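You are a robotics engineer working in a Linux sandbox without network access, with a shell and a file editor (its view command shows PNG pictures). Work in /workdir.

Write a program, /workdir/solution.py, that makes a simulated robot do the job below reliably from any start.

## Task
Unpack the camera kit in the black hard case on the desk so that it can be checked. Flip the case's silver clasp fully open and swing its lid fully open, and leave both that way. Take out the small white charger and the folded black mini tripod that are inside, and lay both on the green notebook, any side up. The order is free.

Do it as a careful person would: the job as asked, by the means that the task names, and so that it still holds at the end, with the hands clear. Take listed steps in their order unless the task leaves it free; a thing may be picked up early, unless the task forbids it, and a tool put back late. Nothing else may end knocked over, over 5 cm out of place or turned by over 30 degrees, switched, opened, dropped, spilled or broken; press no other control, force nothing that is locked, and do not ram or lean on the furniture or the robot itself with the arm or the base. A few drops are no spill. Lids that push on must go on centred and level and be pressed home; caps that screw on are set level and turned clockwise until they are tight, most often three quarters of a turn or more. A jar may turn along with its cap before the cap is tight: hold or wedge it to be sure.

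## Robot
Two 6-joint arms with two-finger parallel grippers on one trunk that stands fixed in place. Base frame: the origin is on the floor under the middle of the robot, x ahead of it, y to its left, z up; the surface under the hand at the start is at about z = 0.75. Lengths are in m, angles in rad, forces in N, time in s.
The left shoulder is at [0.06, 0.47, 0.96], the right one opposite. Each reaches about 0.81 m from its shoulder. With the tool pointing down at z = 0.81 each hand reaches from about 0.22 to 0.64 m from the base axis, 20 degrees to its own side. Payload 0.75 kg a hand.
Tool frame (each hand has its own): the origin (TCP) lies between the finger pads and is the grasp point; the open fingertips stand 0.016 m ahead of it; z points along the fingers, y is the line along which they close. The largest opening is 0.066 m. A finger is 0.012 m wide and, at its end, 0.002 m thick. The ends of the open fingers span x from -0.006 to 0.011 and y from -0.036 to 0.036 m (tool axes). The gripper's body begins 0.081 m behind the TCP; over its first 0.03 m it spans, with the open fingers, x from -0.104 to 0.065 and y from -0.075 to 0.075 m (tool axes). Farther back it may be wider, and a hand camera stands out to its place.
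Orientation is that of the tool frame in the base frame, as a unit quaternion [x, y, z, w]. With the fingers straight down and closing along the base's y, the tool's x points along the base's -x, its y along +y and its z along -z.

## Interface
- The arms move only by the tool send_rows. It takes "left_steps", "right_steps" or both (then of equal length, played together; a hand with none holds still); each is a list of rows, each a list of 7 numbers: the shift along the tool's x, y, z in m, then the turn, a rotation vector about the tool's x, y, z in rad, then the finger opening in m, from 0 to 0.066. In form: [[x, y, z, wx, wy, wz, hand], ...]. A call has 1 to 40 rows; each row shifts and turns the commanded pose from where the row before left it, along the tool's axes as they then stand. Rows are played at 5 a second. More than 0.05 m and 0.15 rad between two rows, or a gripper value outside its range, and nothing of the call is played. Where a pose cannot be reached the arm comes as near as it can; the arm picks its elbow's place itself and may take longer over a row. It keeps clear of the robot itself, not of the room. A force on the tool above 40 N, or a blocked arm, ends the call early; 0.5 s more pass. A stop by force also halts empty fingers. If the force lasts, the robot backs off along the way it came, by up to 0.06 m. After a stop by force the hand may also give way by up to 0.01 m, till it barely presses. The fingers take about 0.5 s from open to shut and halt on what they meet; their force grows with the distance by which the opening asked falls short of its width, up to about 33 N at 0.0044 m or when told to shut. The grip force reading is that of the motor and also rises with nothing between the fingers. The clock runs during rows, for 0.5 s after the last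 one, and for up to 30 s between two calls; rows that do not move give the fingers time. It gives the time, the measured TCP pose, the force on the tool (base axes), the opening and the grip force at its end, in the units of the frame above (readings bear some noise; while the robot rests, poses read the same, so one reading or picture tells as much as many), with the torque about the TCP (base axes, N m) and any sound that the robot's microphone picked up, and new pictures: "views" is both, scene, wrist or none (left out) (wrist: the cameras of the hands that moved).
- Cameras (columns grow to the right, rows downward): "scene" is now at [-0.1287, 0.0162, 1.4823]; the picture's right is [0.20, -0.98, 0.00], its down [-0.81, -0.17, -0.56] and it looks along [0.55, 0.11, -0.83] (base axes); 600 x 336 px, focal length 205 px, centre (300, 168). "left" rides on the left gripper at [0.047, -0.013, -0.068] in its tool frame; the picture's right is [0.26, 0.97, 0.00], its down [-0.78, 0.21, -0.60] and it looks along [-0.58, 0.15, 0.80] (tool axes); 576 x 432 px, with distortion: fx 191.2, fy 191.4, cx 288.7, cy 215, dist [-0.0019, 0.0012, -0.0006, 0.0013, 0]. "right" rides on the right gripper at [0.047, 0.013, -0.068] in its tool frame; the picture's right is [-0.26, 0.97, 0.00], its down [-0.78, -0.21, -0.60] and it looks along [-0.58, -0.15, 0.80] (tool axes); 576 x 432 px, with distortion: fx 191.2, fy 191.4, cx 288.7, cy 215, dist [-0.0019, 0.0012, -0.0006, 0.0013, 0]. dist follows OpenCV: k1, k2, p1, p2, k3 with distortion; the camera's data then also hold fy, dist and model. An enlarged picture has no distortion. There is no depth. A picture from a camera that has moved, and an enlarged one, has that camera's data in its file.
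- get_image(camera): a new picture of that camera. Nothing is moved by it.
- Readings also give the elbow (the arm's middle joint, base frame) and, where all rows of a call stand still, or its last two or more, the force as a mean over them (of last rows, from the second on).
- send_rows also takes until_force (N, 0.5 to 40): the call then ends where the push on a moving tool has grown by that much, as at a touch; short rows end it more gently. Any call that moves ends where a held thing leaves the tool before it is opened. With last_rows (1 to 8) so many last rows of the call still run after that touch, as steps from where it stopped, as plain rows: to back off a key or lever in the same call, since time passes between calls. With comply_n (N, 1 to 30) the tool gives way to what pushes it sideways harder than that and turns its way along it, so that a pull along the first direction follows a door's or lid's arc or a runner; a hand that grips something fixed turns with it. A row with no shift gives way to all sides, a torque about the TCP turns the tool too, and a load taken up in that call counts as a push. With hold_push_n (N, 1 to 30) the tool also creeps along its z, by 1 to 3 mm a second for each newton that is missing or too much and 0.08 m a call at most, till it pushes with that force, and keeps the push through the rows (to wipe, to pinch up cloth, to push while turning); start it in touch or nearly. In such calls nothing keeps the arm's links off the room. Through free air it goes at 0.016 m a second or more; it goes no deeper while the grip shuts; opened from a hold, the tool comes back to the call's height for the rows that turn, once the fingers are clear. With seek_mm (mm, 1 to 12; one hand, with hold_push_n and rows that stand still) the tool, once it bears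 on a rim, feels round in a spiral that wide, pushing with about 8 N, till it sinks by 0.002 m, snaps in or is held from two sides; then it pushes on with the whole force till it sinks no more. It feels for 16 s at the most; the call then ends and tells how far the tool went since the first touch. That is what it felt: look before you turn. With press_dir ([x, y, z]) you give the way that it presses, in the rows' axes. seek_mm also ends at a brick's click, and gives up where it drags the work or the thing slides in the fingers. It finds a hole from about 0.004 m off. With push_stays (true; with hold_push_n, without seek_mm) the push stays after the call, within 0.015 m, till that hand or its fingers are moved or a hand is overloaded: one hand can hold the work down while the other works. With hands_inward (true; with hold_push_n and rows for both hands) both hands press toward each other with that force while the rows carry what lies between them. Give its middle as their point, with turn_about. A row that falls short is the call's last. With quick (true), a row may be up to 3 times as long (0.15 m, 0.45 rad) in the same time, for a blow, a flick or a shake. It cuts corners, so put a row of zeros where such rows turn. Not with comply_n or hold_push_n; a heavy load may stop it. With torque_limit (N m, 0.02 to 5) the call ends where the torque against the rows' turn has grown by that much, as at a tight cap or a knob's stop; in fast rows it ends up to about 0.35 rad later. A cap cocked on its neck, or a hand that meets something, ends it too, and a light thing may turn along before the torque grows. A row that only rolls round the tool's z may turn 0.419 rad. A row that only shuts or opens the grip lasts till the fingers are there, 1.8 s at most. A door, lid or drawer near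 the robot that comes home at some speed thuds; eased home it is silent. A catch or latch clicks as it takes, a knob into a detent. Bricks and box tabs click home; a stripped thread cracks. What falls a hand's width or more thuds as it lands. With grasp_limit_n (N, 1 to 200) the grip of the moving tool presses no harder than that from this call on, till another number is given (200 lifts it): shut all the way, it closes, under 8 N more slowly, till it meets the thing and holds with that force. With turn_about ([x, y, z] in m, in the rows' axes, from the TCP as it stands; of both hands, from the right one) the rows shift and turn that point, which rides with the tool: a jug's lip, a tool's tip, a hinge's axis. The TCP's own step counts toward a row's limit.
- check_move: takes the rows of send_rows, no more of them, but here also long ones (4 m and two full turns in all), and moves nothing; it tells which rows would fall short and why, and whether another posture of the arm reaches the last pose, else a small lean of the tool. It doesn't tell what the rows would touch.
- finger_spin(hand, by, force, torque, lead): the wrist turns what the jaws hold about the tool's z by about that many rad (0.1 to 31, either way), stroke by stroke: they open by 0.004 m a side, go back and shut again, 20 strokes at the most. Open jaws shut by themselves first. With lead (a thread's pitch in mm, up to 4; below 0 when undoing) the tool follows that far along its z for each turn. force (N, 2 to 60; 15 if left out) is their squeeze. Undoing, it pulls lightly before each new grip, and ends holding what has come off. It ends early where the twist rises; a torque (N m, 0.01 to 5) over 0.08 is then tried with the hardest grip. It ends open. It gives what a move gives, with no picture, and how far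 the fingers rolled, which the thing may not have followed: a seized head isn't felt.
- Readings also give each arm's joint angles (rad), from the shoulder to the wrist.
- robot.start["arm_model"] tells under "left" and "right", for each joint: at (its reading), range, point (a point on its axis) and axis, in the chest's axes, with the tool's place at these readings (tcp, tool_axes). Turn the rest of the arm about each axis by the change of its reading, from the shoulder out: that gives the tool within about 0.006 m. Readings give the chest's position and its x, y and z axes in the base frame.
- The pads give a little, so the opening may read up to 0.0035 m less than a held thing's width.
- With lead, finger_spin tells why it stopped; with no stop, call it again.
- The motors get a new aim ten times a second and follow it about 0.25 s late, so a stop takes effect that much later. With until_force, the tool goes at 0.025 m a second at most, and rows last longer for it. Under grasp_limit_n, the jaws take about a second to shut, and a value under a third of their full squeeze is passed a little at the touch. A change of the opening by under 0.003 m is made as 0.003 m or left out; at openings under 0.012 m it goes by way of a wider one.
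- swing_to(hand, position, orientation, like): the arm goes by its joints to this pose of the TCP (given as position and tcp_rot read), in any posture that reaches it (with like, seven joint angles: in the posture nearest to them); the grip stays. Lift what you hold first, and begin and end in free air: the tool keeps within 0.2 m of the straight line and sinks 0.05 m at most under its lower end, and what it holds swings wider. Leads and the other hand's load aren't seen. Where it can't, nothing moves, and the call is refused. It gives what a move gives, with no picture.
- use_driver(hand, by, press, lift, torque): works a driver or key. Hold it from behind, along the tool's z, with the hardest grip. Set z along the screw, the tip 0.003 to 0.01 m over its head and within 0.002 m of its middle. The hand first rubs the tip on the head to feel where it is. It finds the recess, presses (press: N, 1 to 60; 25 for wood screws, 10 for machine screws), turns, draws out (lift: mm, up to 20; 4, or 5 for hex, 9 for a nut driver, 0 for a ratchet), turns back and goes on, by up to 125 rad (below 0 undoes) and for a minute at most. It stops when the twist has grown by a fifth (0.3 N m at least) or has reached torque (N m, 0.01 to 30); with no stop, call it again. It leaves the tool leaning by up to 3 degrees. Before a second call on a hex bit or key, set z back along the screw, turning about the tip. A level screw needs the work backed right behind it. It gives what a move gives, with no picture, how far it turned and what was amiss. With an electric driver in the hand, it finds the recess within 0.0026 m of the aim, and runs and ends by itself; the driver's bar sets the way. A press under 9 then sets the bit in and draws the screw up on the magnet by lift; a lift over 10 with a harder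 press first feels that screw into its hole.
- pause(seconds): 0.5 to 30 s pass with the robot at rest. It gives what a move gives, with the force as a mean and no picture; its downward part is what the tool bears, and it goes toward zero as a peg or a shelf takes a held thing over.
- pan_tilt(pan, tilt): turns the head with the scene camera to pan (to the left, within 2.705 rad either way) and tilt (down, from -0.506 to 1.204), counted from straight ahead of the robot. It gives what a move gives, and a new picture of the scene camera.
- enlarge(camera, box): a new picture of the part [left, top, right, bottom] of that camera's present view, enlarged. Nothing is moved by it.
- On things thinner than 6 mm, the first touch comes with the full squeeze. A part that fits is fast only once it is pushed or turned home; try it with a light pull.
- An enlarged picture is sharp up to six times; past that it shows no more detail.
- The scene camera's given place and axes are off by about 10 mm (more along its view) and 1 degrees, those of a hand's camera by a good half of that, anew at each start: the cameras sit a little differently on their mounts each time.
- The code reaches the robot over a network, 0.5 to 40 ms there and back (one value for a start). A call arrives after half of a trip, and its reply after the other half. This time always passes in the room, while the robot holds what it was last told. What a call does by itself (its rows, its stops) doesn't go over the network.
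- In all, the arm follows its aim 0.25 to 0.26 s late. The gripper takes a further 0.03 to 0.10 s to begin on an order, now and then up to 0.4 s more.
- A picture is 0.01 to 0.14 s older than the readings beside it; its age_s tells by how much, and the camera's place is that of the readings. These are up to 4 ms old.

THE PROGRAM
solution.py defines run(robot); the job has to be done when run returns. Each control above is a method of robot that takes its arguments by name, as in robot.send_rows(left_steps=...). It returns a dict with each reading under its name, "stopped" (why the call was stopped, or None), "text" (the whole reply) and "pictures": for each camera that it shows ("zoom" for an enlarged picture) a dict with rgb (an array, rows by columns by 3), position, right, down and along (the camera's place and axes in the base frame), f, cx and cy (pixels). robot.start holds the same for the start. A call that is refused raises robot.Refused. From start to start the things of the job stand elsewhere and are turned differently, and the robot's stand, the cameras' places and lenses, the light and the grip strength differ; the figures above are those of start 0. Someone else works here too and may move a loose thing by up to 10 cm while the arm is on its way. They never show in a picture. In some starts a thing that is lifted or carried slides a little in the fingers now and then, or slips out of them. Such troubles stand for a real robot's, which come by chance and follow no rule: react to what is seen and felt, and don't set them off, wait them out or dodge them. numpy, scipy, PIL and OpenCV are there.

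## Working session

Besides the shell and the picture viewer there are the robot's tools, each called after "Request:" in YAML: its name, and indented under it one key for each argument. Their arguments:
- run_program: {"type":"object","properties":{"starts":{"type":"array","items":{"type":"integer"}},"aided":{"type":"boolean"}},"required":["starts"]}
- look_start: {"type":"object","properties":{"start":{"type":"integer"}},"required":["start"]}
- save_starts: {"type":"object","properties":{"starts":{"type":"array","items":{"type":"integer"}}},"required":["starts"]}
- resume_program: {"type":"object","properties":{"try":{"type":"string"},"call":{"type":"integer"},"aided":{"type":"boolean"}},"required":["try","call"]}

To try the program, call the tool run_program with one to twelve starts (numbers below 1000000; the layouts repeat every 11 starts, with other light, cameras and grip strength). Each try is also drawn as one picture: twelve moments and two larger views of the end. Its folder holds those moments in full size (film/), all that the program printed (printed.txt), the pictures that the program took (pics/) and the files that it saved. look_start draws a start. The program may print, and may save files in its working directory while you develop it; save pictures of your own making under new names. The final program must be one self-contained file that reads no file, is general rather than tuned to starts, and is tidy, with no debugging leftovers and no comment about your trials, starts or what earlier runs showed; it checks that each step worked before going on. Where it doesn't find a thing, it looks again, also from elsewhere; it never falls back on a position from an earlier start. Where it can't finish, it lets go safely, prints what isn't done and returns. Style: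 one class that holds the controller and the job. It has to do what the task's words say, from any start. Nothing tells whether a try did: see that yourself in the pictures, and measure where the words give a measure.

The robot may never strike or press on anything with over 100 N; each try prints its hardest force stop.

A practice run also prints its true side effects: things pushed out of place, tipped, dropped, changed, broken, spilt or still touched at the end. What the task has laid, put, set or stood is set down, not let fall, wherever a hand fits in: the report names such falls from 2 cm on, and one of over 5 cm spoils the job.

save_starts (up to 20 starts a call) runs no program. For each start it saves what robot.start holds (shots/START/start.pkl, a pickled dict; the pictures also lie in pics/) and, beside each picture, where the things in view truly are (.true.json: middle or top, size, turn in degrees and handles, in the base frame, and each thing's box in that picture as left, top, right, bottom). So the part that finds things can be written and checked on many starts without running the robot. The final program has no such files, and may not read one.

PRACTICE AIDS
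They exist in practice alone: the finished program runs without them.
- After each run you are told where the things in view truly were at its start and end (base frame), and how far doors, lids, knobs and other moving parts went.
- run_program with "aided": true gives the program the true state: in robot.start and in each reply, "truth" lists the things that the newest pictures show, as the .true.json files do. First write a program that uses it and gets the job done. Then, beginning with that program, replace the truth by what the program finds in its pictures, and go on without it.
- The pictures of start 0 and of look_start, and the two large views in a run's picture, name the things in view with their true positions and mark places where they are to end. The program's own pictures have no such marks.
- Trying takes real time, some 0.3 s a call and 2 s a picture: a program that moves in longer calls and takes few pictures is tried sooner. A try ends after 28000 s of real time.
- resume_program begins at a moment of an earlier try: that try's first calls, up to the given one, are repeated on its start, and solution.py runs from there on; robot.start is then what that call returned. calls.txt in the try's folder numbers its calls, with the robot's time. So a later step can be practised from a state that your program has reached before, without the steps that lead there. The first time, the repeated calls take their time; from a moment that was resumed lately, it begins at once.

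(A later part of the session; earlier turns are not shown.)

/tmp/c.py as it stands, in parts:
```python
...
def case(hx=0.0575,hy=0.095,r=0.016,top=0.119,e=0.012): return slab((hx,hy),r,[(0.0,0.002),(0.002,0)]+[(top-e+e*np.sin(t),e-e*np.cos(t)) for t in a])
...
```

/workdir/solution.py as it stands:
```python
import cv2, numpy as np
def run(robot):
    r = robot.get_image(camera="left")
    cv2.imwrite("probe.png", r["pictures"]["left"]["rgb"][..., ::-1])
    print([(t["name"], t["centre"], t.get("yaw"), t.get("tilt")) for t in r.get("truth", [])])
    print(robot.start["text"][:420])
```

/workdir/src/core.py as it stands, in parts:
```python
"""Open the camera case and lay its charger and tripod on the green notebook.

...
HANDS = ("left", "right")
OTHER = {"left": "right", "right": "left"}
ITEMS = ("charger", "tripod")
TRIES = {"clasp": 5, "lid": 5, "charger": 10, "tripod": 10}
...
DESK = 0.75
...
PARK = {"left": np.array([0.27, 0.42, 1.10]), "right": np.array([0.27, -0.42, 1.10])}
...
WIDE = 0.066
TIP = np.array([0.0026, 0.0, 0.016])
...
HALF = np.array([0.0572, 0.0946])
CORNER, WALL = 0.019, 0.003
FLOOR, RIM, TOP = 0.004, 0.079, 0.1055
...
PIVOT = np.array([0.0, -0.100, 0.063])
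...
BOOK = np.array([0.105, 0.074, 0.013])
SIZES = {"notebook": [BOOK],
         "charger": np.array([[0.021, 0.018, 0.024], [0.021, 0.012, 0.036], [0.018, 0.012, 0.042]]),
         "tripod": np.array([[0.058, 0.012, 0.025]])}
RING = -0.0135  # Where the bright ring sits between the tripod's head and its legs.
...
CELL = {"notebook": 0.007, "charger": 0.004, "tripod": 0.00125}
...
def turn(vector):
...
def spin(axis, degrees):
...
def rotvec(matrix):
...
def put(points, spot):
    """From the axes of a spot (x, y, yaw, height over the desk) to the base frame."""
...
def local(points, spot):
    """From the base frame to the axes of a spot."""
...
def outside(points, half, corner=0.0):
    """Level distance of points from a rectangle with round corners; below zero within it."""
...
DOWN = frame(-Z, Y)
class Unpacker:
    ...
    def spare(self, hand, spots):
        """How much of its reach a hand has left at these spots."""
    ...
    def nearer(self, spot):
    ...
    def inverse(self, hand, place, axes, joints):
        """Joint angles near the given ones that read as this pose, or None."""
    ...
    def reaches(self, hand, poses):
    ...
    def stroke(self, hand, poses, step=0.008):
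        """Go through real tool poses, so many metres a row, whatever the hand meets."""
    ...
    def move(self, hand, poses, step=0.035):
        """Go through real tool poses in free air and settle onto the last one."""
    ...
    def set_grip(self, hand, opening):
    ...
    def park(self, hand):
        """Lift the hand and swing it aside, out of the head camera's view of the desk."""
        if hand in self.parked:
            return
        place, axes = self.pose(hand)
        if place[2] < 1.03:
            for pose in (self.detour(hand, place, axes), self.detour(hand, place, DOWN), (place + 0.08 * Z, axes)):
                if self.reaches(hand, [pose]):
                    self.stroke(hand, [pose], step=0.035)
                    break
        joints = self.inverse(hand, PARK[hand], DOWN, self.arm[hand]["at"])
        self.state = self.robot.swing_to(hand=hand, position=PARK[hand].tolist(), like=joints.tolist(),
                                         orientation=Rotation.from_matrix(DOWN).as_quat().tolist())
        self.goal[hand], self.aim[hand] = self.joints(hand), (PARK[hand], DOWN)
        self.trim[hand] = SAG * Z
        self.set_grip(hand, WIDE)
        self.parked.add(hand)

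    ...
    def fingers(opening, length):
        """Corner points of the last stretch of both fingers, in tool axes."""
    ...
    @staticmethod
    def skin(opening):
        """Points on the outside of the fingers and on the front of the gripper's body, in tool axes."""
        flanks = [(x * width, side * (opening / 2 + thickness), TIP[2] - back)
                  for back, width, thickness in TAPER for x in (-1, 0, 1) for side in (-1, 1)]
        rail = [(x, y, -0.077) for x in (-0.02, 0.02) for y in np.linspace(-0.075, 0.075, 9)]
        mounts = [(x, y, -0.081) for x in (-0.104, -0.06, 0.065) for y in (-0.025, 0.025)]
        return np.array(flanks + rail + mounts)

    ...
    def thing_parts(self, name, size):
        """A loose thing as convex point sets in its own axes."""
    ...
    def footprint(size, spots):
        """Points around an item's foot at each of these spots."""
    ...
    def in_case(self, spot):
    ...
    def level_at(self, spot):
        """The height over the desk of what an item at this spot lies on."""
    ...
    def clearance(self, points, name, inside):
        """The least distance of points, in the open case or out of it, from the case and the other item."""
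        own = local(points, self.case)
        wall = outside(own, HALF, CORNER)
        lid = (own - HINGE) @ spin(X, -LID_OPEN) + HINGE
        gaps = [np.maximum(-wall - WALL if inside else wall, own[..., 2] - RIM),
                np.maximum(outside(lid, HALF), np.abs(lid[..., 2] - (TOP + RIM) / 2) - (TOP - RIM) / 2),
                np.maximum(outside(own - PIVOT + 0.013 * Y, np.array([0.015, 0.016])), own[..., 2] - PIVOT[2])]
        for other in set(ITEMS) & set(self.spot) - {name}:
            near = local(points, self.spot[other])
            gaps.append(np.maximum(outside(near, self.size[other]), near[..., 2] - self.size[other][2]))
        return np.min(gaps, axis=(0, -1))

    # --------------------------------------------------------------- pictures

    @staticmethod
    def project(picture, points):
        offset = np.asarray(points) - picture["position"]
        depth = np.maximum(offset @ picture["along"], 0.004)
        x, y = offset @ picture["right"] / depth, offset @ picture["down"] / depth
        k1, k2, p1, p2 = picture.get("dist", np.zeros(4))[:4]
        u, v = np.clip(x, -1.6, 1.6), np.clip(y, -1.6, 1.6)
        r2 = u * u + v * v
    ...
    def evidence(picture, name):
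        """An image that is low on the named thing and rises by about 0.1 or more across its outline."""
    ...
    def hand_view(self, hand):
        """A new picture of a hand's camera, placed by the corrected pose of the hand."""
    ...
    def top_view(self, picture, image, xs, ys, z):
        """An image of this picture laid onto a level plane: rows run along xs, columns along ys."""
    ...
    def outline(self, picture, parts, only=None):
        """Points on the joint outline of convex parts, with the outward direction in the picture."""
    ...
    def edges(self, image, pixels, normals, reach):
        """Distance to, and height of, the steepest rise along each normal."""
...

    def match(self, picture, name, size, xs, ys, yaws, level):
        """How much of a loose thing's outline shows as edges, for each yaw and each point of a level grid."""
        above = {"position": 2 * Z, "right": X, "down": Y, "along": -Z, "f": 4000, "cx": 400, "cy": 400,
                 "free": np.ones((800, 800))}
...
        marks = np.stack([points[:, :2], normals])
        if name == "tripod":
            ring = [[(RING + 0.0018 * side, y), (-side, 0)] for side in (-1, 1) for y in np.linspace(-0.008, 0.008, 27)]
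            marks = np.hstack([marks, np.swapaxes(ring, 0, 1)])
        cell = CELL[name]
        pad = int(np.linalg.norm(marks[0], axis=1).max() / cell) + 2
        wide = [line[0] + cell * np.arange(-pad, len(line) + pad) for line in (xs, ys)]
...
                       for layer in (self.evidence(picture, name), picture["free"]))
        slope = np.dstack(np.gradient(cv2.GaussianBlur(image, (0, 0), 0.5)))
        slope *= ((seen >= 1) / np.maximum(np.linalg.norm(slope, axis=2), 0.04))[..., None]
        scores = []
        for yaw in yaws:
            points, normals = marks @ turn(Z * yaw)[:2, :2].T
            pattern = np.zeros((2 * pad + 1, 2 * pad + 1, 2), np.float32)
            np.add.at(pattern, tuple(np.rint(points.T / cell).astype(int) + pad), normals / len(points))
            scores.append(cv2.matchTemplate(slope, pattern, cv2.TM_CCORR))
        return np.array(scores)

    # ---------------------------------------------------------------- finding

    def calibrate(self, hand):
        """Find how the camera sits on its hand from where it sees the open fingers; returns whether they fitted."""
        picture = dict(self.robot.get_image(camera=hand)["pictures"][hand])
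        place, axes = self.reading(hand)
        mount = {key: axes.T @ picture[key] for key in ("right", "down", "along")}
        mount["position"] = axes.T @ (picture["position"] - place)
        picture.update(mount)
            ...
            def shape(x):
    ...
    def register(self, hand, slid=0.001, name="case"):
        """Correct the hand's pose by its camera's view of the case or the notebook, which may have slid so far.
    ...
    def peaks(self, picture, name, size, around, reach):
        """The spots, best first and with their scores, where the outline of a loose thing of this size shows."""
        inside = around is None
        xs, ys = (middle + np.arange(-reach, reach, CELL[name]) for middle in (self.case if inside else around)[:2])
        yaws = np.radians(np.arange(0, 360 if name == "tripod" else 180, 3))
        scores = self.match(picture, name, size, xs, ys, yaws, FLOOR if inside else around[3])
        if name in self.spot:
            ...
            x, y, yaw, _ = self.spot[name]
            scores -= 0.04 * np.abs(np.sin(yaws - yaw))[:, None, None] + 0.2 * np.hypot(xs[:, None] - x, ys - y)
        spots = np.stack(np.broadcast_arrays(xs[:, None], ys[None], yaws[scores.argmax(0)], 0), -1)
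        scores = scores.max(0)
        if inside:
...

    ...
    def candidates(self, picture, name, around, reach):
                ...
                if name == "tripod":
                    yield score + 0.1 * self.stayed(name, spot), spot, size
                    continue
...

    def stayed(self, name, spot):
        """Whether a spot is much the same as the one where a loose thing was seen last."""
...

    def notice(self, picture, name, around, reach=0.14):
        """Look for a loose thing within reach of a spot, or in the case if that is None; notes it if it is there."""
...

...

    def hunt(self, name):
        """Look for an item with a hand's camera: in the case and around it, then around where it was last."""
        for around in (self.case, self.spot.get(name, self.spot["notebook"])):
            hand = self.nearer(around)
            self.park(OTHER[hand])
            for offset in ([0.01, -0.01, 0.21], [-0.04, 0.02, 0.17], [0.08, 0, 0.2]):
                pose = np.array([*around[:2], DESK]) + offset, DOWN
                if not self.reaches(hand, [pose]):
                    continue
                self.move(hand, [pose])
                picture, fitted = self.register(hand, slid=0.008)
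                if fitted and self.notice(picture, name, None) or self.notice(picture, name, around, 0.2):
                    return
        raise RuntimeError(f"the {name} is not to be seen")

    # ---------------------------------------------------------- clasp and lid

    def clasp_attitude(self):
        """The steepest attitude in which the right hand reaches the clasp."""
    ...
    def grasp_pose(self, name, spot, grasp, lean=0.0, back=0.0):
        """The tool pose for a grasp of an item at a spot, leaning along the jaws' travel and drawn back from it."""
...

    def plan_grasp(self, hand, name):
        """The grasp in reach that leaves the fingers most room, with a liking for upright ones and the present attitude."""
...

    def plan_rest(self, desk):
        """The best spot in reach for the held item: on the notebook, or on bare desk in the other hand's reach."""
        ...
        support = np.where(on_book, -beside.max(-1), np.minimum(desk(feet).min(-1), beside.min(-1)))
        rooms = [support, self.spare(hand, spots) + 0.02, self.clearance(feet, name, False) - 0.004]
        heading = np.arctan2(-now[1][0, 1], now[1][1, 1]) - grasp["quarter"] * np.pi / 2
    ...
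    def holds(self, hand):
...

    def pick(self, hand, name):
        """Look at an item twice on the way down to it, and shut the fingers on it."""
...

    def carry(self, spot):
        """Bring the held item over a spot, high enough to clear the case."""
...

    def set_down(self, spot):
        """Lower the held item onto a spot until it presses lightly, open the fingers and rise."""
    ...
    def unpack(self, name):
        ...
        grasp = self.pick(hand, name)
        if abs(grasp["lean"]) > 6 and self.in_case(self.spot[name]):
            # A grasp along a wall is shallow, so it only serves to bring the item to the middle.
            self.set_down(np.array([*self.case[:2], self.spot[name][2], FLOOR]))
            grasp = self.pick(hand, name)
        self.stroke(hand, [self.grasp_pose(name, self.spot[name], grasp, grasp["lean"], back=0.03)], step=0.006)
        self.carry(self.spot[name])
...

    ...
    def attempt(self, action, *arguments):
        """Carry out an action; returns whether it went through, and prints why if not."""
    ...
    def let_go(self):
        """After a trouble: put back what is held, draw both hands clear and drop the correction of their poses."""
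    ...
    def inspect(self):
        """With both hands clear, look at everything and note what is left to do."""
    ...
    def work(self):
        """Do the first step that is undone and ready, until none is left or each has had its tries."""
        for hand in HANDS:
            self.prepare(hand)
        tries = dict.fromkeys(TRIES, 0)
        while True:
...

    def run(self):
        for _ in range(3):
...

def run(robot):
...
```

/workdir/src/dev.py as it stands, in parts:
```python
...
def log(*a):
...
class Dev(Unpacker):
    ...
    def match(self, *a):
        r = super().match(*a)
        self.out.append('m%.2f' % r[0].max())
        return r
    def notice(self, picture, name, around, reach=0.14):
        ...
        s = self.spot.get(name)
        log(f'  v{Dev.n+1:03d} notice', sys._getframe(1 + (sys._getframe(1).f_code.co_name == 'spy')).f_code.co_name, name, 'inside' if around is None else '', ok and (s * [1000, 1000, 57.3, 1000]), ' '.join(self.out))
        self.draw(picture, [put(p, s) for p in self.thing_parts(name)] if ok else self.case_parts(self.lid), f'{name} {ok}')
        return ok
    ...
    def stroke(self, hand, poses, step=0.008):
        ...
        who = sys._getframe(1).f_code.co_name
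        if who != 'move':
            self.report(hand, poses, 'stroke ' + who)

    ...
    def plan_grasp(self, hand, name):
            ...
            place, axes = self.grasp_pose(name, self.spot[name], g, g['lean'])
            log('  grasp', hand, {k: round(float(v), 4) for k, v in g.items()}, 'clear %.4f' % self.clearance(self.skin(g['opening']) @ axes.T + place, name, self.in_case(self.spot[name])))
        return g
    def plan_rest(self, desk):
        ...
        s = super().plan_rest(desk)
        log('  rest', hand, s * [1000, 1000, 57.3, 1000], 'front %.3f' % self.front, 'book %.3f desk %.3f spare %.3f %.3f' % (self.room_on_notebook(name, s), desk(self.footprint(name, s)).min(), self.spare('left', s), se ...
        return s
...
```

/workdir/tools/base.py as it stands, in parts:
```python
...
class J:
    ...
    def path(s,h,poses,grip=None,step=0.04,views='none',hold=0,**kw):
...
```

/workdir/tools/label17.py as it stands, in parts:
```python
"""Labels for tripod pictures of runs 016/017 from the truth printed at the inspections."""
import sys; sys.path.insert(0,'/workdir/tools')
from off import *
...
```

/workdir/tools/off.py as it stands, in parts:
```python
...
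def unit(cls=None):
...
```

```bash
cd /workdir && grep -h "stroke pick" runs/01[78]*/log.txt | sed -e 's/.*err \[\(.*\)\] F.*/\1/' | awk '{print int($3)}' | sort -n | uniq -c | tr '\n' ';' ; python - <<'E'
s=open('src/core.py').read()
def rep(a,b,c=1):
    global s
    assert s.count(a)==c,(a,s.count(a))
    s=s.replace(a,b)
def between(a,b,new):
    global s
    i=s.index(a); j=s.index(b,i); s=s[:i]+new+s[j:]

between('    def match(','    # ---------------------------------------------------------------- finding','''    def match(self, picture, name, size, xs, ys, yaws, level):
        """How much of a loose thing's outline shows as edges, for each yaw and each point of a level grid."""
        above = {"position": 2 * Z, "right": X, "down": Y, "along": -Z, "f": 4000, "cx": 400, "cy": 400,
                 "free": np.ones((800, 800))}
        points, normals = self.outline(above, self.thing_parts(name, size))
        cell = CELL[name]
        pad = int(np.linalg.norm(points[:, :2], axis=1).max() / cell) + 2
        wide = [line[0] + cell * np.arange(-pad, len(line) + pad) for line in (xs, ys)]
        image, seen = (self.top_view(picture, layer, *wide, DESK + level + 0.55 * size[2])
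                       for layer in (self.evidence(picture, name), picture["free"]))
        cues = [(image, np.stack([points[:, :2], normals]))]
        if name == "tripod":
            # Its shiny faces can be as light as the ground, so they are filled with the dark of its edges.
            filled = cv2.morphologyEx(image, cv2.MORPH_OPEN, cv2.getStructuringElement(cv2.MORPH_ELLIPSE, (13, 13)))
            ring = [[(RING + 0.0018 * side, y), (-side, 0)] for side in (-1, 1) for y in np.linspace(-0.008, 0.008, 27)]
            cues = [(filled, cues[0][1]), (image, np.swapaxes(ring, 0, 1))]
        scores = np.zeros((len(yaws), len(xs), len(ys)))
        for image, marks in cues:
            slope = np.dstack(np.gradient(cv2.GaussianBlur(image, (0, 0), 0.5)))
            slope *= ((seen >= 1) / np.maximum(np.linalg.norm(slope, axis=2), 0.04))[..., None]
            for score, yaw in zip(scores, yaws):
                points, normals = marks @ turn(Z * yaw)[:2, :2].T
                pattern = np.zeros((2 * pad + 1, 2 * pad + 1, 2), np.float32)
                np.add.at(pattern, tuple(np.rint(points.T / cell).astype(int) + pad), normals)
                score += cv2.matchTemplate(slope, pattern, cv2.TM_CCORR)
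        return scores / sum(marks.shape[1] for _, marks in cues)

''')
rep('''            scores -= 0.04 * np.abs(np.sin(yaws - yaw))[:, None, None] + 0.2 * np.hypot(xs[:, None] - x, ys - y)
''','''            turned, shifted = np.abs(np.sin(yaws - yaw))[:, None, None], np.hypot(xs[:, None] - x, ys - y)
            scores += 0.1 * (turned < 0.15) * (shifted < 0.006) - 0.04 * turned - 0.2 * shifted
''')
rep("yield score + 0.1 * self.stayed(name, spot), spot, size","yield score, spot, size")
between('    def stayed(','    def notice(','')

rep('''        flanks = [(x * width, side * (opening / 2 + thickness), TIP[2] - back)
                  for back, width, thickness in TAPER for x in (-1, 0, 1) for side in (-1, 1)]
''','''        flanks = [(x * width, side * (opening / 2 + y * thickness), TIP[2] - back)
                  for back, width, thickness in TAPER for x, y, side in product((-1, 0, 1), (0, 1), (-1, 1))]
''')
rep('''"""Points on the outside of the fingers and on the front of the gripper's body, in tool axes."""''','''"""Points on the fingers and on the front of the gripper's body, in tool axes."""''')
rep('''np.array([0.015, 0.016])), own[..., 2] - PIVOT[2])]''','''np.array([0.015, 0.016])), np.abs(own[..., 2] - UNDER_CLASP - 0.009) - 0.009)]''')
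rep('''        gaps = [np.maximum(-wall - WALL if inside else wall, own[..., 2] - RIM),
                np.maximum(outside(lid, HALF), np.abs(lid[..., 2] - (TOP + RIM) / 2) - (TOP - RIM) / 2),
                np.maximum(outside(own - PIVOT + 0.013 * Y, np.array([0.015, 0.016])), np.abs(own[..., 2] - UNDER_CLASP - 0.009) - 0.009)]
''','''        clasp = own - PIVOT + [0, 0.013, 0.006]
        gaps = [np.maximum(-wall - WALL if inside else wall, own[..., 2] - RIM),
                np.maximum(outside(lid, HALF), np.abs(lid[..., 2] - (TOP + RIM) / 2) - (TOP - RIM) / 2),
                np.maximum(outside(clasp, np.array([0.015, 0.016])), np.abs(clasp[..., 2]) - 0.009)]
''')
rep('''    # --------------------------------------------------------------- pictures
''','''    def headroom(self, feet, name, inside):
        """The clearance of an item with these points at its foot, both where it lies and when lifted to the clasp."""
        return np.minimum(self.clearance(feet, name, inside), self.clearance(feet + 0.057 * Z, name, inside))

    # --------------------------------------------------------------- pictures
''')
rep("self.clearance(feet, name, False) - 0.004]","self.headroom(feet, name, False) - 0.004]")

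between('    def plan_grasp(','    def plan_rest(','''    def grasps(self, hand, name):
        """All grasps of an item, each with its merit: deep, upright, central and near the present attitude is best."""
        length, width, height = self.size[name]
        for quarter in range(4) if width > 0.015 else (0, 2):
            attitude = turn(Z * (self.spot[name][2] + quarter * np.pi / 2)) @ DOWN
            swing = np.linalg.norm(rotvec(attitude @ self.pose(hand)[1].T))
            slides = (0, 0.012, -0.024, 0.03) if name == "tripod" else (0, -0.01, 0.01)
            for lean, pitch, slide, gap in product((0,) if quarter % 2 else range(-24, 25, 6),
                                                   (-44, -30, -16, -8, 0, 8, 16, 30, 44),
                                                   (0,) if quarter % 2 else slides, (0.004, 0.007, 0.011, 0.015)):
                opening = min(2 * ((length if quarter % 2 else width) + gap), WIDE)
                # On the charger's ends one finger stands between the pins, where it cannot go as deep.
                bite = 0.002 if quarter % 2 else height / 2 - 0.004 - opening / 2 * abs(np.sin(np.radians(lean)))
                yield (0.4 * bite - 1e-4 * (abs(lean) + abs(pitch)) - 0.1 * abs(slide) - 0.002 * swing,
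                       dict(quarter=quarter, lean=lean, pitch=pitch, slide=slide, bite=bite, opening=opening, gap=gap))

    def plan_grasp(self, hand, name):
        """The grasp in reach that joins merit with most room for the fingers."""
        spot, best, chosen = self.spot[name], -np.inf, None
        for merit, grasp in sorted(self.grasps(hand, name), key=lambda option: -option[0]):
            if merit + 0.003 + 0.5 * grasp["gap"] <= best:
                continue
            place, axes = self.grasp_pose(name, spot, grasp, grasp["lean"])
            skin = self.skin(grasp["opening"])
            room = min(self.clearance(skin @ axes.T + place, name, self.in_case(spot)), grasp["gap"],
                       (skin[skin[:, 2] < -0.07] @ axes[2]).min() + place[2] - DESK - BOOK[2])
            merit += min(room, 0.003 + 0.5 * room)
            poses = [(place - back * axes[:, 2], axes) for back in (0.12, -0.01)]
            if room > -0.006 and merit > best and self.reaches(hand, poses):
                best, chosen = merit, grasp
        if chosen is None:
            raise RuntimeError(f"the {hand} hand cannot get at the {name}")
        return chosen

    def plan_nudge(self):
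        """A spot near the held item where it leaves the fingers more room."""
        hand, name, grasp = self.held
        spot, steps = self.spot[name], np.arange(-0.06, 0.061, 0.003)
        inside = self.in_case(spot)
        upright = {**grasp, "pitch": 0, "slide": 0}
        options = []
        for yaw in np.radians(np.arange(-45, 46, 15)):
            shifts = np.array(list(product(steps, steps, [0.0])))
            place, axes = self.grasp_pose(name, spot + [0, 0, yaw, 0], upright)
            feet = self.footprint(self.size[name], spot + [0, 0, yaw, 0]) + shifts[:, None]
            rooms = [self.clearance(self.skin(grasp["opening"]) @ axes.T + place + shifts[:, None], name, inside),
                     self.headroom(feet, name, inside), feet[..., 0].min(1) - self.front,
                     self.spare(hand, place + shifts) + 0.02]
            merit = np.minimum(np.min(rooms, axis=0), 0.015) - 0.04 * np.linalg.norm(shifts, axis=1) - 0.005 * abs(yaw)
            options.append((merit.max(), spot + [*shifts[merit.argmax(), :2], yaw, 0]))
        spot = max(options, key=lambda option: option[0])[1]
        return np.r_[spot[:3], self.level_at(spot)]

''')
between('    def pick(','    def carry(','''    def look_at(self, hand, name, slid):
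        """Register the hand and find the item in its camera's picture."""
        picture, fitted = self.register(hand, slid)
        inside = self.in_case(self.spot[name])
        if inside and not fitted or not self.notice(picture, name, None if inside else self.spot[name]):
            raise RuntimeError(f"the {hand} hand does not see the {name}")
        for other in set(ITEMS) - self.in_sight - {name} if inside else ():
            self.notice(picture, other, None)

    def glance(self, hand, name):
        """How far from its spot the hand's camera shows the item now, or None if it does not show it."""
        spot, size = self.spot[name], self.size[name]
        seen = self.notice(self.hand_view(hand), name, None if self.in_case(spot) else spot, 0.11)
        change = self.spot[name] - spot
        self.spot[name], self.size[name] = spot, size
        return np.hypot(*change[:2]) if seen else None

    def pick(self, hand, name):
        """Keep looking at an item on the way down to it, and shut the fingers on it."""
        grasp = self.plan_grasp(hand, name)
        for back, slid in ((0.17, 0.008), (0.11, 0.001)):
            pose = self.grasp_pose(name, self.spot[name], grasp, grasp["lean"], back)
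            if back > 0.13 and not self.reaches(hand, [pose]):
                continue
            self.move(hand, [pose])
            self.set_grip(hand, WIDE)
            self.look_at(hand, name, slid)
            grasp = self.plan_grasp(hand, name)
        self.set_grip(hand, grasp["opening"])
        poses = [self.grasp_pose(name, self.spot[name], grasp, grasp["lean"], back)
                 for back in (0.1, self.size[name][2] + 0.002, 0)]
        self.move(hand, poses[:2], step=0.012)
        if (self.glance(hand, name) or 0) > 0.02:
            raise RuntimeError(f"the {name} has moved")
        self.stroke(hand, poses[2:], step=0.005)
        off, short = self.glance(hand, name), (poses[2][0] - self.pose(hand)[0]) @ poses[2][1][:, 2]
        if short > 0.009 if off is None else off > 0.02:
            raise RuntimeError(f"the {name} is not between the fingers")
        self.laid.discard(name)
        self.set_grip(hand, 0)
        self.held = hand, name, grasp
        if not self.holds(hand):
            raise RuntimeError(f"the fingers missed the {name}")
        return grasp

''')
rep('''        if abs(grasp["lean"]) > 6 and self.in_case(self.spot[name]):
            # A grasp along a wall is shallow, so it only serves to bring the item to the middle.
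            self.set_down(np.array([*self.case[:2], self.spot[name][2], FLOOR]))
            grasp = self.pick(hand, name)
''','''        room = self.headroom(self.footprint(self.size[name], self.spot[name]), name, self.in_case(self.spot[name]))
        if abs(grasp["lean"]) > 6 or abs(grasp["pitch"]) > 20 or abs(grasp["slide"]) > 0.02 or room < 0.003:
            # A cramped grasp only serves to bring the item to where it can be taken well.
            self.set_down(self.plan_nudge())
            grasp = self.pick(hand, name)
''')
between('    def hunt(','    # ---------------------------------------------------------- clasp','''    def hunt(self, name):
        """Look for an item with a hand's camera: in the case, around where it was last, then around the case."""
        last = self.spot.get(name, self.spot["notebook"])
        for around in (self.case, last, *(self.case + [x, y, 0, 0] for x, y in ((0.1, -0.04), (-0.1, 0), (0, -0.2)))):
            hand = self.nearer(around)
            self.park(OTHER[hand])
            for yaw, ahead in ((0, 0.01), (55, -0.02), (-55, -0.02)):
                pose = put([0, 0, 0.2], around) + spin(Z, yaw) @ X * ahead, spin(Z, yaw) @ DOWN
                if not self.reaches(hand, [pose]):
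                    continue
                self.move(hand, [pose])
                self.set_grip(hand, WIDE)
                picture, fitted = self.register(hand, slid=0.008)
                if fitted and self.notice(picture, name, None) or self.notice(picture, name, around, 0.16):
                    return
        raise RuntimeError(f"the {name} is not to be seen")

''')
rep('''        if place[2] < 1.03:
            self.stroke(hand, [(place - 0.09 * axes[:, 2], axes)], step=0.015)
''','''        poses = [[(place - back * axes[:, 2], axes)] for back in (0.09, 0.06, 0.03)]
        if place[2] < 1.03:
            self.stroke(hand, next((pose for pose in poses if self.reaches(hand, pose)), []), step=0.015)
''')
between('''        tries = dict.fromkeys(TRIES, 0)''','    def run(self)','''        tries, failures = dict.fromkeys(TRIES, 0), dict.fromkeys(TRIES, 0)
        while True:
            self.inspect()
            ready = {"clasp": True, "lid": self.clasp > 60, **dict.fromkeys(ITEMS, self.lid > 100)}
            steps = [step for step in self.undone if ready[step] and tries[step] < TRIES[step]]
            if not steps:
                return
            step = min(steps, key=lambda step: failures[step] // 3)
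            action = {"clasp": self.open_clasp, "lid": self.open_lid}.get(step, self.unpack)
            if not self.attempt(action, step if step in ITEMS else tries[step]):
                failures[step] += 1
                self.let_go()
            tries[step] += 1

''')
rep('''"""Do the first step that is undone and ready, until none is left or each has had its tries."""''','''"""Do the steps that are undone and ready, putting off one that keeps failing, until all have had their tries."""''')
open('src/core.py','w').write(s)

d=open('src/dev.py').read()
d=d.replace("self.thing_parts(name)]","self.thing_parts(name, self.size[name])]").replace("self.footprint(name, s)","self.footprint(self.size[name], s)")
d=d.replace("""        self.out.append('m%.2f' % r[0].max())""","""        self.out.append('m%.2f' % r.max())""")
d=d.replace("""ok and (s * [1000, 1000, 57.3, 1000]), ' '.join(self.out))""","""ok and (s * [1000, 1000, 57.3, 1000]), 'h%d' % (self.size[name][2] * 1000), ' '.join(self.out[:9]))""")
d=d.replace("""    def plan_rest(self, desk):""","""    def glance(self, hand, name):
        off = super().glance(hand, name)
        log('  GLANCE', name, 'in' if self.in_case(self.spot[name]) else 'out', off and round(off * 1000, 1), ' '.join(self.out[:2]))
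        return off

    def plan_nudge(self):
        s = super().plan_nudge()
        log('  nudge', s * [1000, 1000, 57.3, 1000], 'rel case', local(put([0, 0, 0], s), self.case) * 1000)
        return s

    def plan_rest(self, desk):""")
d=d.replace("""        if who != 'move':
            self.report""","""        if who != 'move' and poses:
            self.report""")
open('src/dev.py','w').write(d)
E
cat src/core.py src/dev.py > solution.py; cat > /tmp/g1.py <<'E'
import sys,time; sys.path.insert(0,'/workdir/tools')
from off import *
def show(u,hand,name,tag):
    t=time.time()
    try:
        g=u.plan_grasp(hand,name); p,a=u.grasp_pose(name,u.spot[name],g,g['lean'])
        u.held=hand,name,g
        n=u.plan_nudge(); u.held=None
        print(tag,{k:round(float(v),4) for k,v in g.items()},'clear %.4f'%u.clearance(u.skin(g['opening'])@a.T+p,name,u.in_case(u.spot[name])),'nudge',np.round(local(put([0,0,0],n),u.case)*1000),round(np.degrees(n[2]-u.spot[name][2])),'%.1fs'%(time.time()-t))
    except RuntimeError as e: print(tag,e,'%.1fs'%(time.time()-t))
def at(u,x,y,yaw,level): return np.array([*put([x,y,0],u.case)[:2],np.radians(yaw)+u.case[2],level])
u=unit(); u.case=np.array([0.366,0.15,-0.05,0]); u.lid=115; u.clasp=100; u.front=0.22
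for h in HANDS: u.goal[h]=u.inverse(h,PARK[h],DOWN,u.arm[h]['at'])
u.spot={'notebook':np.array([0.33,-0.22,0,0])}
u.spot['charger']=at(u,-0.025,0.01,90,FLOOR); u.spot['tripod']=at(u,0.031,-0.02,90,FLOOR)
show(u,'left','charger','c0')
for v in (1,2):
    u.size['charger']=SIZES['charger'][v]
    for yaw in (0,90): u.spot['charger']=at(u,-0.03,0.01,yaw,FLOOR); show(u,'left','charger',f'c v{v} {yaw}')
u.size['charger']=SIZES['charger'][0]
u.spot['charger']=at(u,-0.033,0.066,90,FLOOR); show(u,'left','charger','corner')
u.spot['charger']=at(u,-0.033,-0.052,90,FLOOR); show(u,'left','charger','corner2')
del u.spot['charger']
show(u,'left','tripod','t0')
u.spot['tripod']=at(u,0.04,-0.02,90,FLOOR); show(u,'left','tripod','t wall')
u.spot['tripod']=at(u,0.0,0,55,FLOOR); show(u,'left','tripod','t diag')
u.spot['tripod']=at(u,-0.035,-0.135,-32,0); show(u,'right','tripod','t 20')
u.spot['tripod']=at(u,0,-0.11,0,0); show(u,'right','tripod','t under')
del u.spot['tripod']
for x,y,yaw in ((0.01,-0.121,112),(0,-0.114,0),(0.02,-0.114,0),(0.02,-0.117,90),(0.03,-0.123,45),(-0.08,-0.17,110)):
    u.spot['charger']=at(u,x,y,yaw,0); show(u,'right','charger',f'c {x} {y} {yaw}')
E
python /tmp/g1.py
```

```text
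      3 -2;      7 -1;     37 0;     16 1;     17 2;      2 3;      1 8;      1 14;      1 21;c0 {'quarter': 3.0, 'lean': 0.0, 'pitch': 8.0, 'slide': 0.0, 'bite': 0.002, 'opening': 0.066, 'gap': 0.015} clear 0.0134 nudge [-13.  17.   4.] 0 0.8s
c v1 0 {'quarter': 0.0, 'lean': 0.0, 'pitch': 0.0, 'slide': 0.01, 'bite': 0.014, 'opening': 0.054, 'gap': 0.015} clear 0.0088 nudge [-14.  -1.   4.] 0 0.8s
c v1 90 {'quarter': 2.0, 'lean': 18.0, 'pitch': 0.0, 'slide': 0.0, 'bite': 0.0091, 'opening': 0.032, 'gap': 0.004} clear -0.0003 nudge [ -8. -16.   4.] 0 1.3s
c v2 0 {'quarter': 0.0, 'lean': 0.0, 'pitch': 0.0, 'slide': 0.01, 'bite': 0.017, 'opening': 0.054, 'gap': 0.015} clear 0.0088 nudge [-12.  14.   4.] 0 0.8s
c v2 90 {'quarter': 2.0, 'lean': 18.0, 'pitch': 0.0, 'slide': 0.0, 'bite': 0.0121, 'opening': 0.032, 'gap': 0.004} clear -0.0011 nudge [ -8. -16.   4.] 0 1.3s
corner the left hand cannot get at the charger 0.6s
corner2 {'quarter': 0.0, 'lean': -24.0, 'pitch': 0.0, 'slide': 0.0, 'bite': -0.0038, 'opening': 0.058, 'gap': 0.011} clear -0.0060 nudge [ -8. -21.   4.] 0 1.4s
t0 {'quarter': 0.0, 'lean': 18.0, 'pitch': 0.0, 'slide': 0.0, 'bite': 0.0036, 'opening': 0.032, 'gap': 0.004} clear -0.0006 nudge [  0. -10.   4.] 0 1.3s
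t wall the left hand cannot get at the tripod 0.7s
t diag {'quarter': 0.0, 'lean': 0.0, 'pitch': 0.0, 'slide': 0.0, 'bite': 0.0085, 'opening': 0.032, 'gap': 0.004} clear 0.0014 nudge [  1. -12.   4.] 30 0.8s
t 20 {'quarter': 0.0, 'lean': -24.0, 'pitch': 0.0, 'slide': -0.024, 'bite': 0.0008, 'opening': 0.038, 'gap': 0.007} clear 0.0099 nudge [ -57. -169.    0.] 0 1.0s
t under {'quarter': 0.0, 'lean': -24.0, 'pitch': 0.0, 'slide': 0.0, 'bite': 0.0008, 'opening': 0.038, 'gap': 0.007} clear -0.0045 nudge [  56. -158.    0.] 0 1.3s
c 0.01 -0.121 112 {'quarter': 2.0, 'lean': 0.0, 'pitch': 30.0, 'slide': -0.01, 'bite': 0.008, 'opening': 0.066, 'gap': 0.015} clear 0.0162 nudge [  21. -160.    0.] 0 0.7s
c 0 -0.114 0 {'quarter': 3.0, 'lean': 0.0, 'pitch': 16.0, 'slide': 0.0, 'bite': 0.002, 'opening': 0.066, 'gap': 0.015} clear 0.0135 nudge [  -1. -162.    0.] 0 0.8s
c 0.02 -0.114 0 {'quarter': 1.0, 'lean': 0.0, 'pitch': -8.0, 'slide': 0.0, 'bite': 0.002, 'opening': 0.066, 'gap': 0.015} clear -0.0020 nudge [   1. -163.    0.] 0 1.1s
c 0.02 -0.117 90 {'quarter': 2.0, 'lean': -12.0, 'pitch': 8.0, 'slide': 0.0, 'bite': 0.0011, 'opening': 0.066, 'gap': 0.015} clear 0.0063 nudge [   7. -166.    0.] 0 1.0s
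c 0.03 -0.123 45 {'quarter': 3.0, 'lean': 0.0, 'pitch': 16.0, 'slide': 0.0, 'bite': 0.002, 'opening': 0.056, 'gap': 0.007} clear 0.0055 nudge [  52. -146.    0.] 0 0.8s
c -0.08 -0.17 110 {'quarter': 2.0, 'lean': 0.0, 'pitch': 0.0, 'slide': 0.0, 'bite': 0.008, 'opening': 0.066, 'gap': 0.015} clear 0.0173 nudge [ -80. -170.    0.] 0 0.6s
```

```bash
cd /workdir && python - <<'E'
s=open('src/core.py').read()
def rep(a,b,c=1):
    global s
    assert s.count(a)==c,(a,s.count(a))
    s=s.replace(a,b)
def between(a,b,new):
    global s
    i=s.index(a); j=s.index(b,i); s=s[:i]+new+s[j:]
rep('''    def skin(opening):
        """Points on the fingers and on the front of the gripper's body, in tool axes."""
        flanks = [(x * width, side * (opening / 2 + y * thickness), TIP[2] - back)
                  for back, width, thickness in TAPER for x, y, side in product((-1, 0, 1), (0, 1), (-1, 1))]
''','''    def skin(opening, gap=0.0):
        """Points on the front of the gripper's body and around the fingers as they close by a gap, in tool axes."""
        flanks = [(x * width, side * (opening / 2 + y), TIP[2] - back)
                  for back, width, thickness in TAPER for x, y, side in product((-1, 0, 1), (-gap, thickness), (-1, 1))]
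''')
rep('''        gaps = [np.maximum(-wall - WALL if inside else wall, own[..., 2] - RIM),
''','''        over_rim = own[..., 2] - RIM + 0.4 * np.maximum(wall, 0) * inside
        gaps = [np.maximum(-wall - WALL if inside else wall, over_rim),
''')
between('''            slides = (0, 0.012''','''    def plan_grasp(''','''            half = length if quarter % 2 else width
            leans = (0,) if quarter % 2 else (0, -6, 6, -12, 12, -18, 18, -21, 21, -24, 24)
            slides = (0,) if quarter % 2 else (0, 0.012, -0.024, 0.03) if name == "tripod" else (0, -0.01, 0.01)
            gaps = np.minimum([0.004, 0.007, 0.011, 0.015], WIDE / 2 - half)
            for lean, pitch, slide, gap in product(leans, (0, -8, 8, -16, 16, -30, 30, -44, 44), slides, gaps):
                # On the charger's ends one finger stands between the pins, where it cannot go as deep.
                bite = min(height / 2 - 0.004 - (half + gap) * abs(np.sin(np.radians(lean))), 0.002 if quarter % 2 else 0.01)
                yield (0.4 * bite - 1e-4 * (abs(lean) + abs(pitch)) - 0.1 * abs(slide) - 0.002 * swing,
                       dict(quarter=quarter, lean=lean, pitch=pitch, slide=slide, bite=bite, gap=gap,
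                            opening=min(2 * (half + gap), WIDE)))

''')
rep('''skin = self.skin(grasp["opening"])''','''skin = self.skin(grasp["opening"], grasp["gap"])''')
rep('''            if room > -0.006 and''','''            if room > -0.007 and''')
open('src/core.py','w').write(s)
E
python /tmp/g1.py | sed -e "s/'//g" | cut -c1-170
```

```text
c0 {quarter: 3.0, lean: 0.0, pitch: 8.0, slide: 0.0, bite: 0.002, gap: 0.012, opening: 0.066} clear 0.0134 nudge [-13.  17.   4.] 0 0.8s
c v1 0 {quarter: 0.0, lean: 0.0, pitch: 8.0, slide: 0.01, bite: 0.01, gap: 0.015, opening: 0.054} clear 0.0168 nudge [-15.  11.   4.] 0 0.8s
c v1 90 {quarter: 2.0, lean: 21.0, pitch: 0.0, slide: 0.0, bite: 0.0083, gap: 0.004, opening: 0.032} clear 0.0005 nudge [-9. 11.  4.] 0 1.4s
c v2 0 {quarter: 0.0, lean: 0.0, pitch: 8.0, slide: 0.01, bite: 0.01, gap: 0.015, opening: 0.054} clear 0.0173 nudge [-14. -10.   4.] 0 0.8s
c v2 90 {quarter: 2.0, lean: 21.0, pitch: 0.0, slide: 0.0, bite: 0.01, gap: 0.004, opening: 0.032} clear 0.0014 nudge [-9.  2.  4.] 0 1.4s
corner {quarter: 0.0, lean: -21.0, pitch: -8.0, slide: -0.01, bite: 0.0001, gap: 0.004, opening: 0.044} clear -0.0044 nudge [-2. 47.  4.] 0 1.4s
corner2 {quarter: 0.0, lean: -24.0, pitch: 0.0, slide: 0.0, bite: -0.0009, gap: 0.004, opening: 0.044} clear -0.0011 nudge [ -6. -51.   4.] 0 1.4s
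t0 {quarter: 0.0, lean: 18.0, pitch: 0.0, slide: 0.0, bite: 0.0036, gap: 0.004, opening: 0.032} clear 0.0005 nudge [  0. -10.   4.] 0 1.3s
t wall {quarter: 0.0, lean: 21.0, pitch: 0.0, slide: 0.0, bite: 0.0028, gap: 0.004, opening: 0.032} clear -0.0060 nudge [  0. -10.   4.] 0 1.3s
t diag {quarter: 0.0, lean: 0.0, pitch: 0.0, slide: 0.0, bite: 0.0085, gap: 0.004, opening: 0.032} clear 0.0014 nudge [  1. -12.   4.] 30 0.7s
t 20 {quarter: 0.0, lean: 0.0, pitch: 30.0, slide: 0.03, bite: 0.0085, gap: 0.015, opening: 0.054} clear 0.0017 nudge [ -63. -175.    0.] 0 0.9s
t under {quarter: 0.0, lean: -24.0, pitch: 0.0, slide: 0.03, bite: 0.002, gap: 0.004, opening: 0.032} clear -0.0022 nudge [  56. -158.    0.] 0 1.3s
c 0.01 -0.121 112 {quarter: 2.0, lean: 0.0, pitch: 30.0, slide: -0.01, bite: 0.008, gap: 0.011, opening: 0.058} clear 0.0147 nudge [  21. -160.    0.] 0 0.8s
c 0 -0.114 0 {quarter: 1.0, lean: 0.0, pitch: -16.0, slide: 0.0, bite: 0.002, gap: 0.007, opening: 0.056} clear 0.0085 nudge [  -0. -168.    0.] 0 0.8s
c 0.02 -0.114 0 {quarter: 0.0, lean: -24.0, pitch: 0.0, slide: 0.01, bite: -0.0009, gap: 0.004, opening: 0.044} clear -0.0025 nudge [  52. -160.    0.] 0 1.1s
c 0.02 -0.117 90 {quarter: 2.0, lean: 0.0, pitch: 30.0, slide: -0.01, bite: 0.008, gap: 0.004, opening: 0.044} clear 0.0033 nudge [  23. -171.    0.] 0 1.0s
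c 0.03 -0.123 45 {quarter: 3.0, lean: 0.0, pitch: 16.0, slide: 0.0, bite: 0.002, gap: 0.011, opening: 0.064} clear 0.0044 nudge [  49. -149.    0.] 0 0.8s
c -0.08 -0.17 110 {quarter: 2.0, lean: 0.0, pitch: 0.0, slide: 0.0, bite: 0.008, gap: 0.015, opening: 0.066} clear 0.0173 nudge [ -80. -170.    0.] 0 0.6s
```

```bash
cd /workdir && cat src/core.py src/dev.py > solution.py
```

```text
(no output)
```

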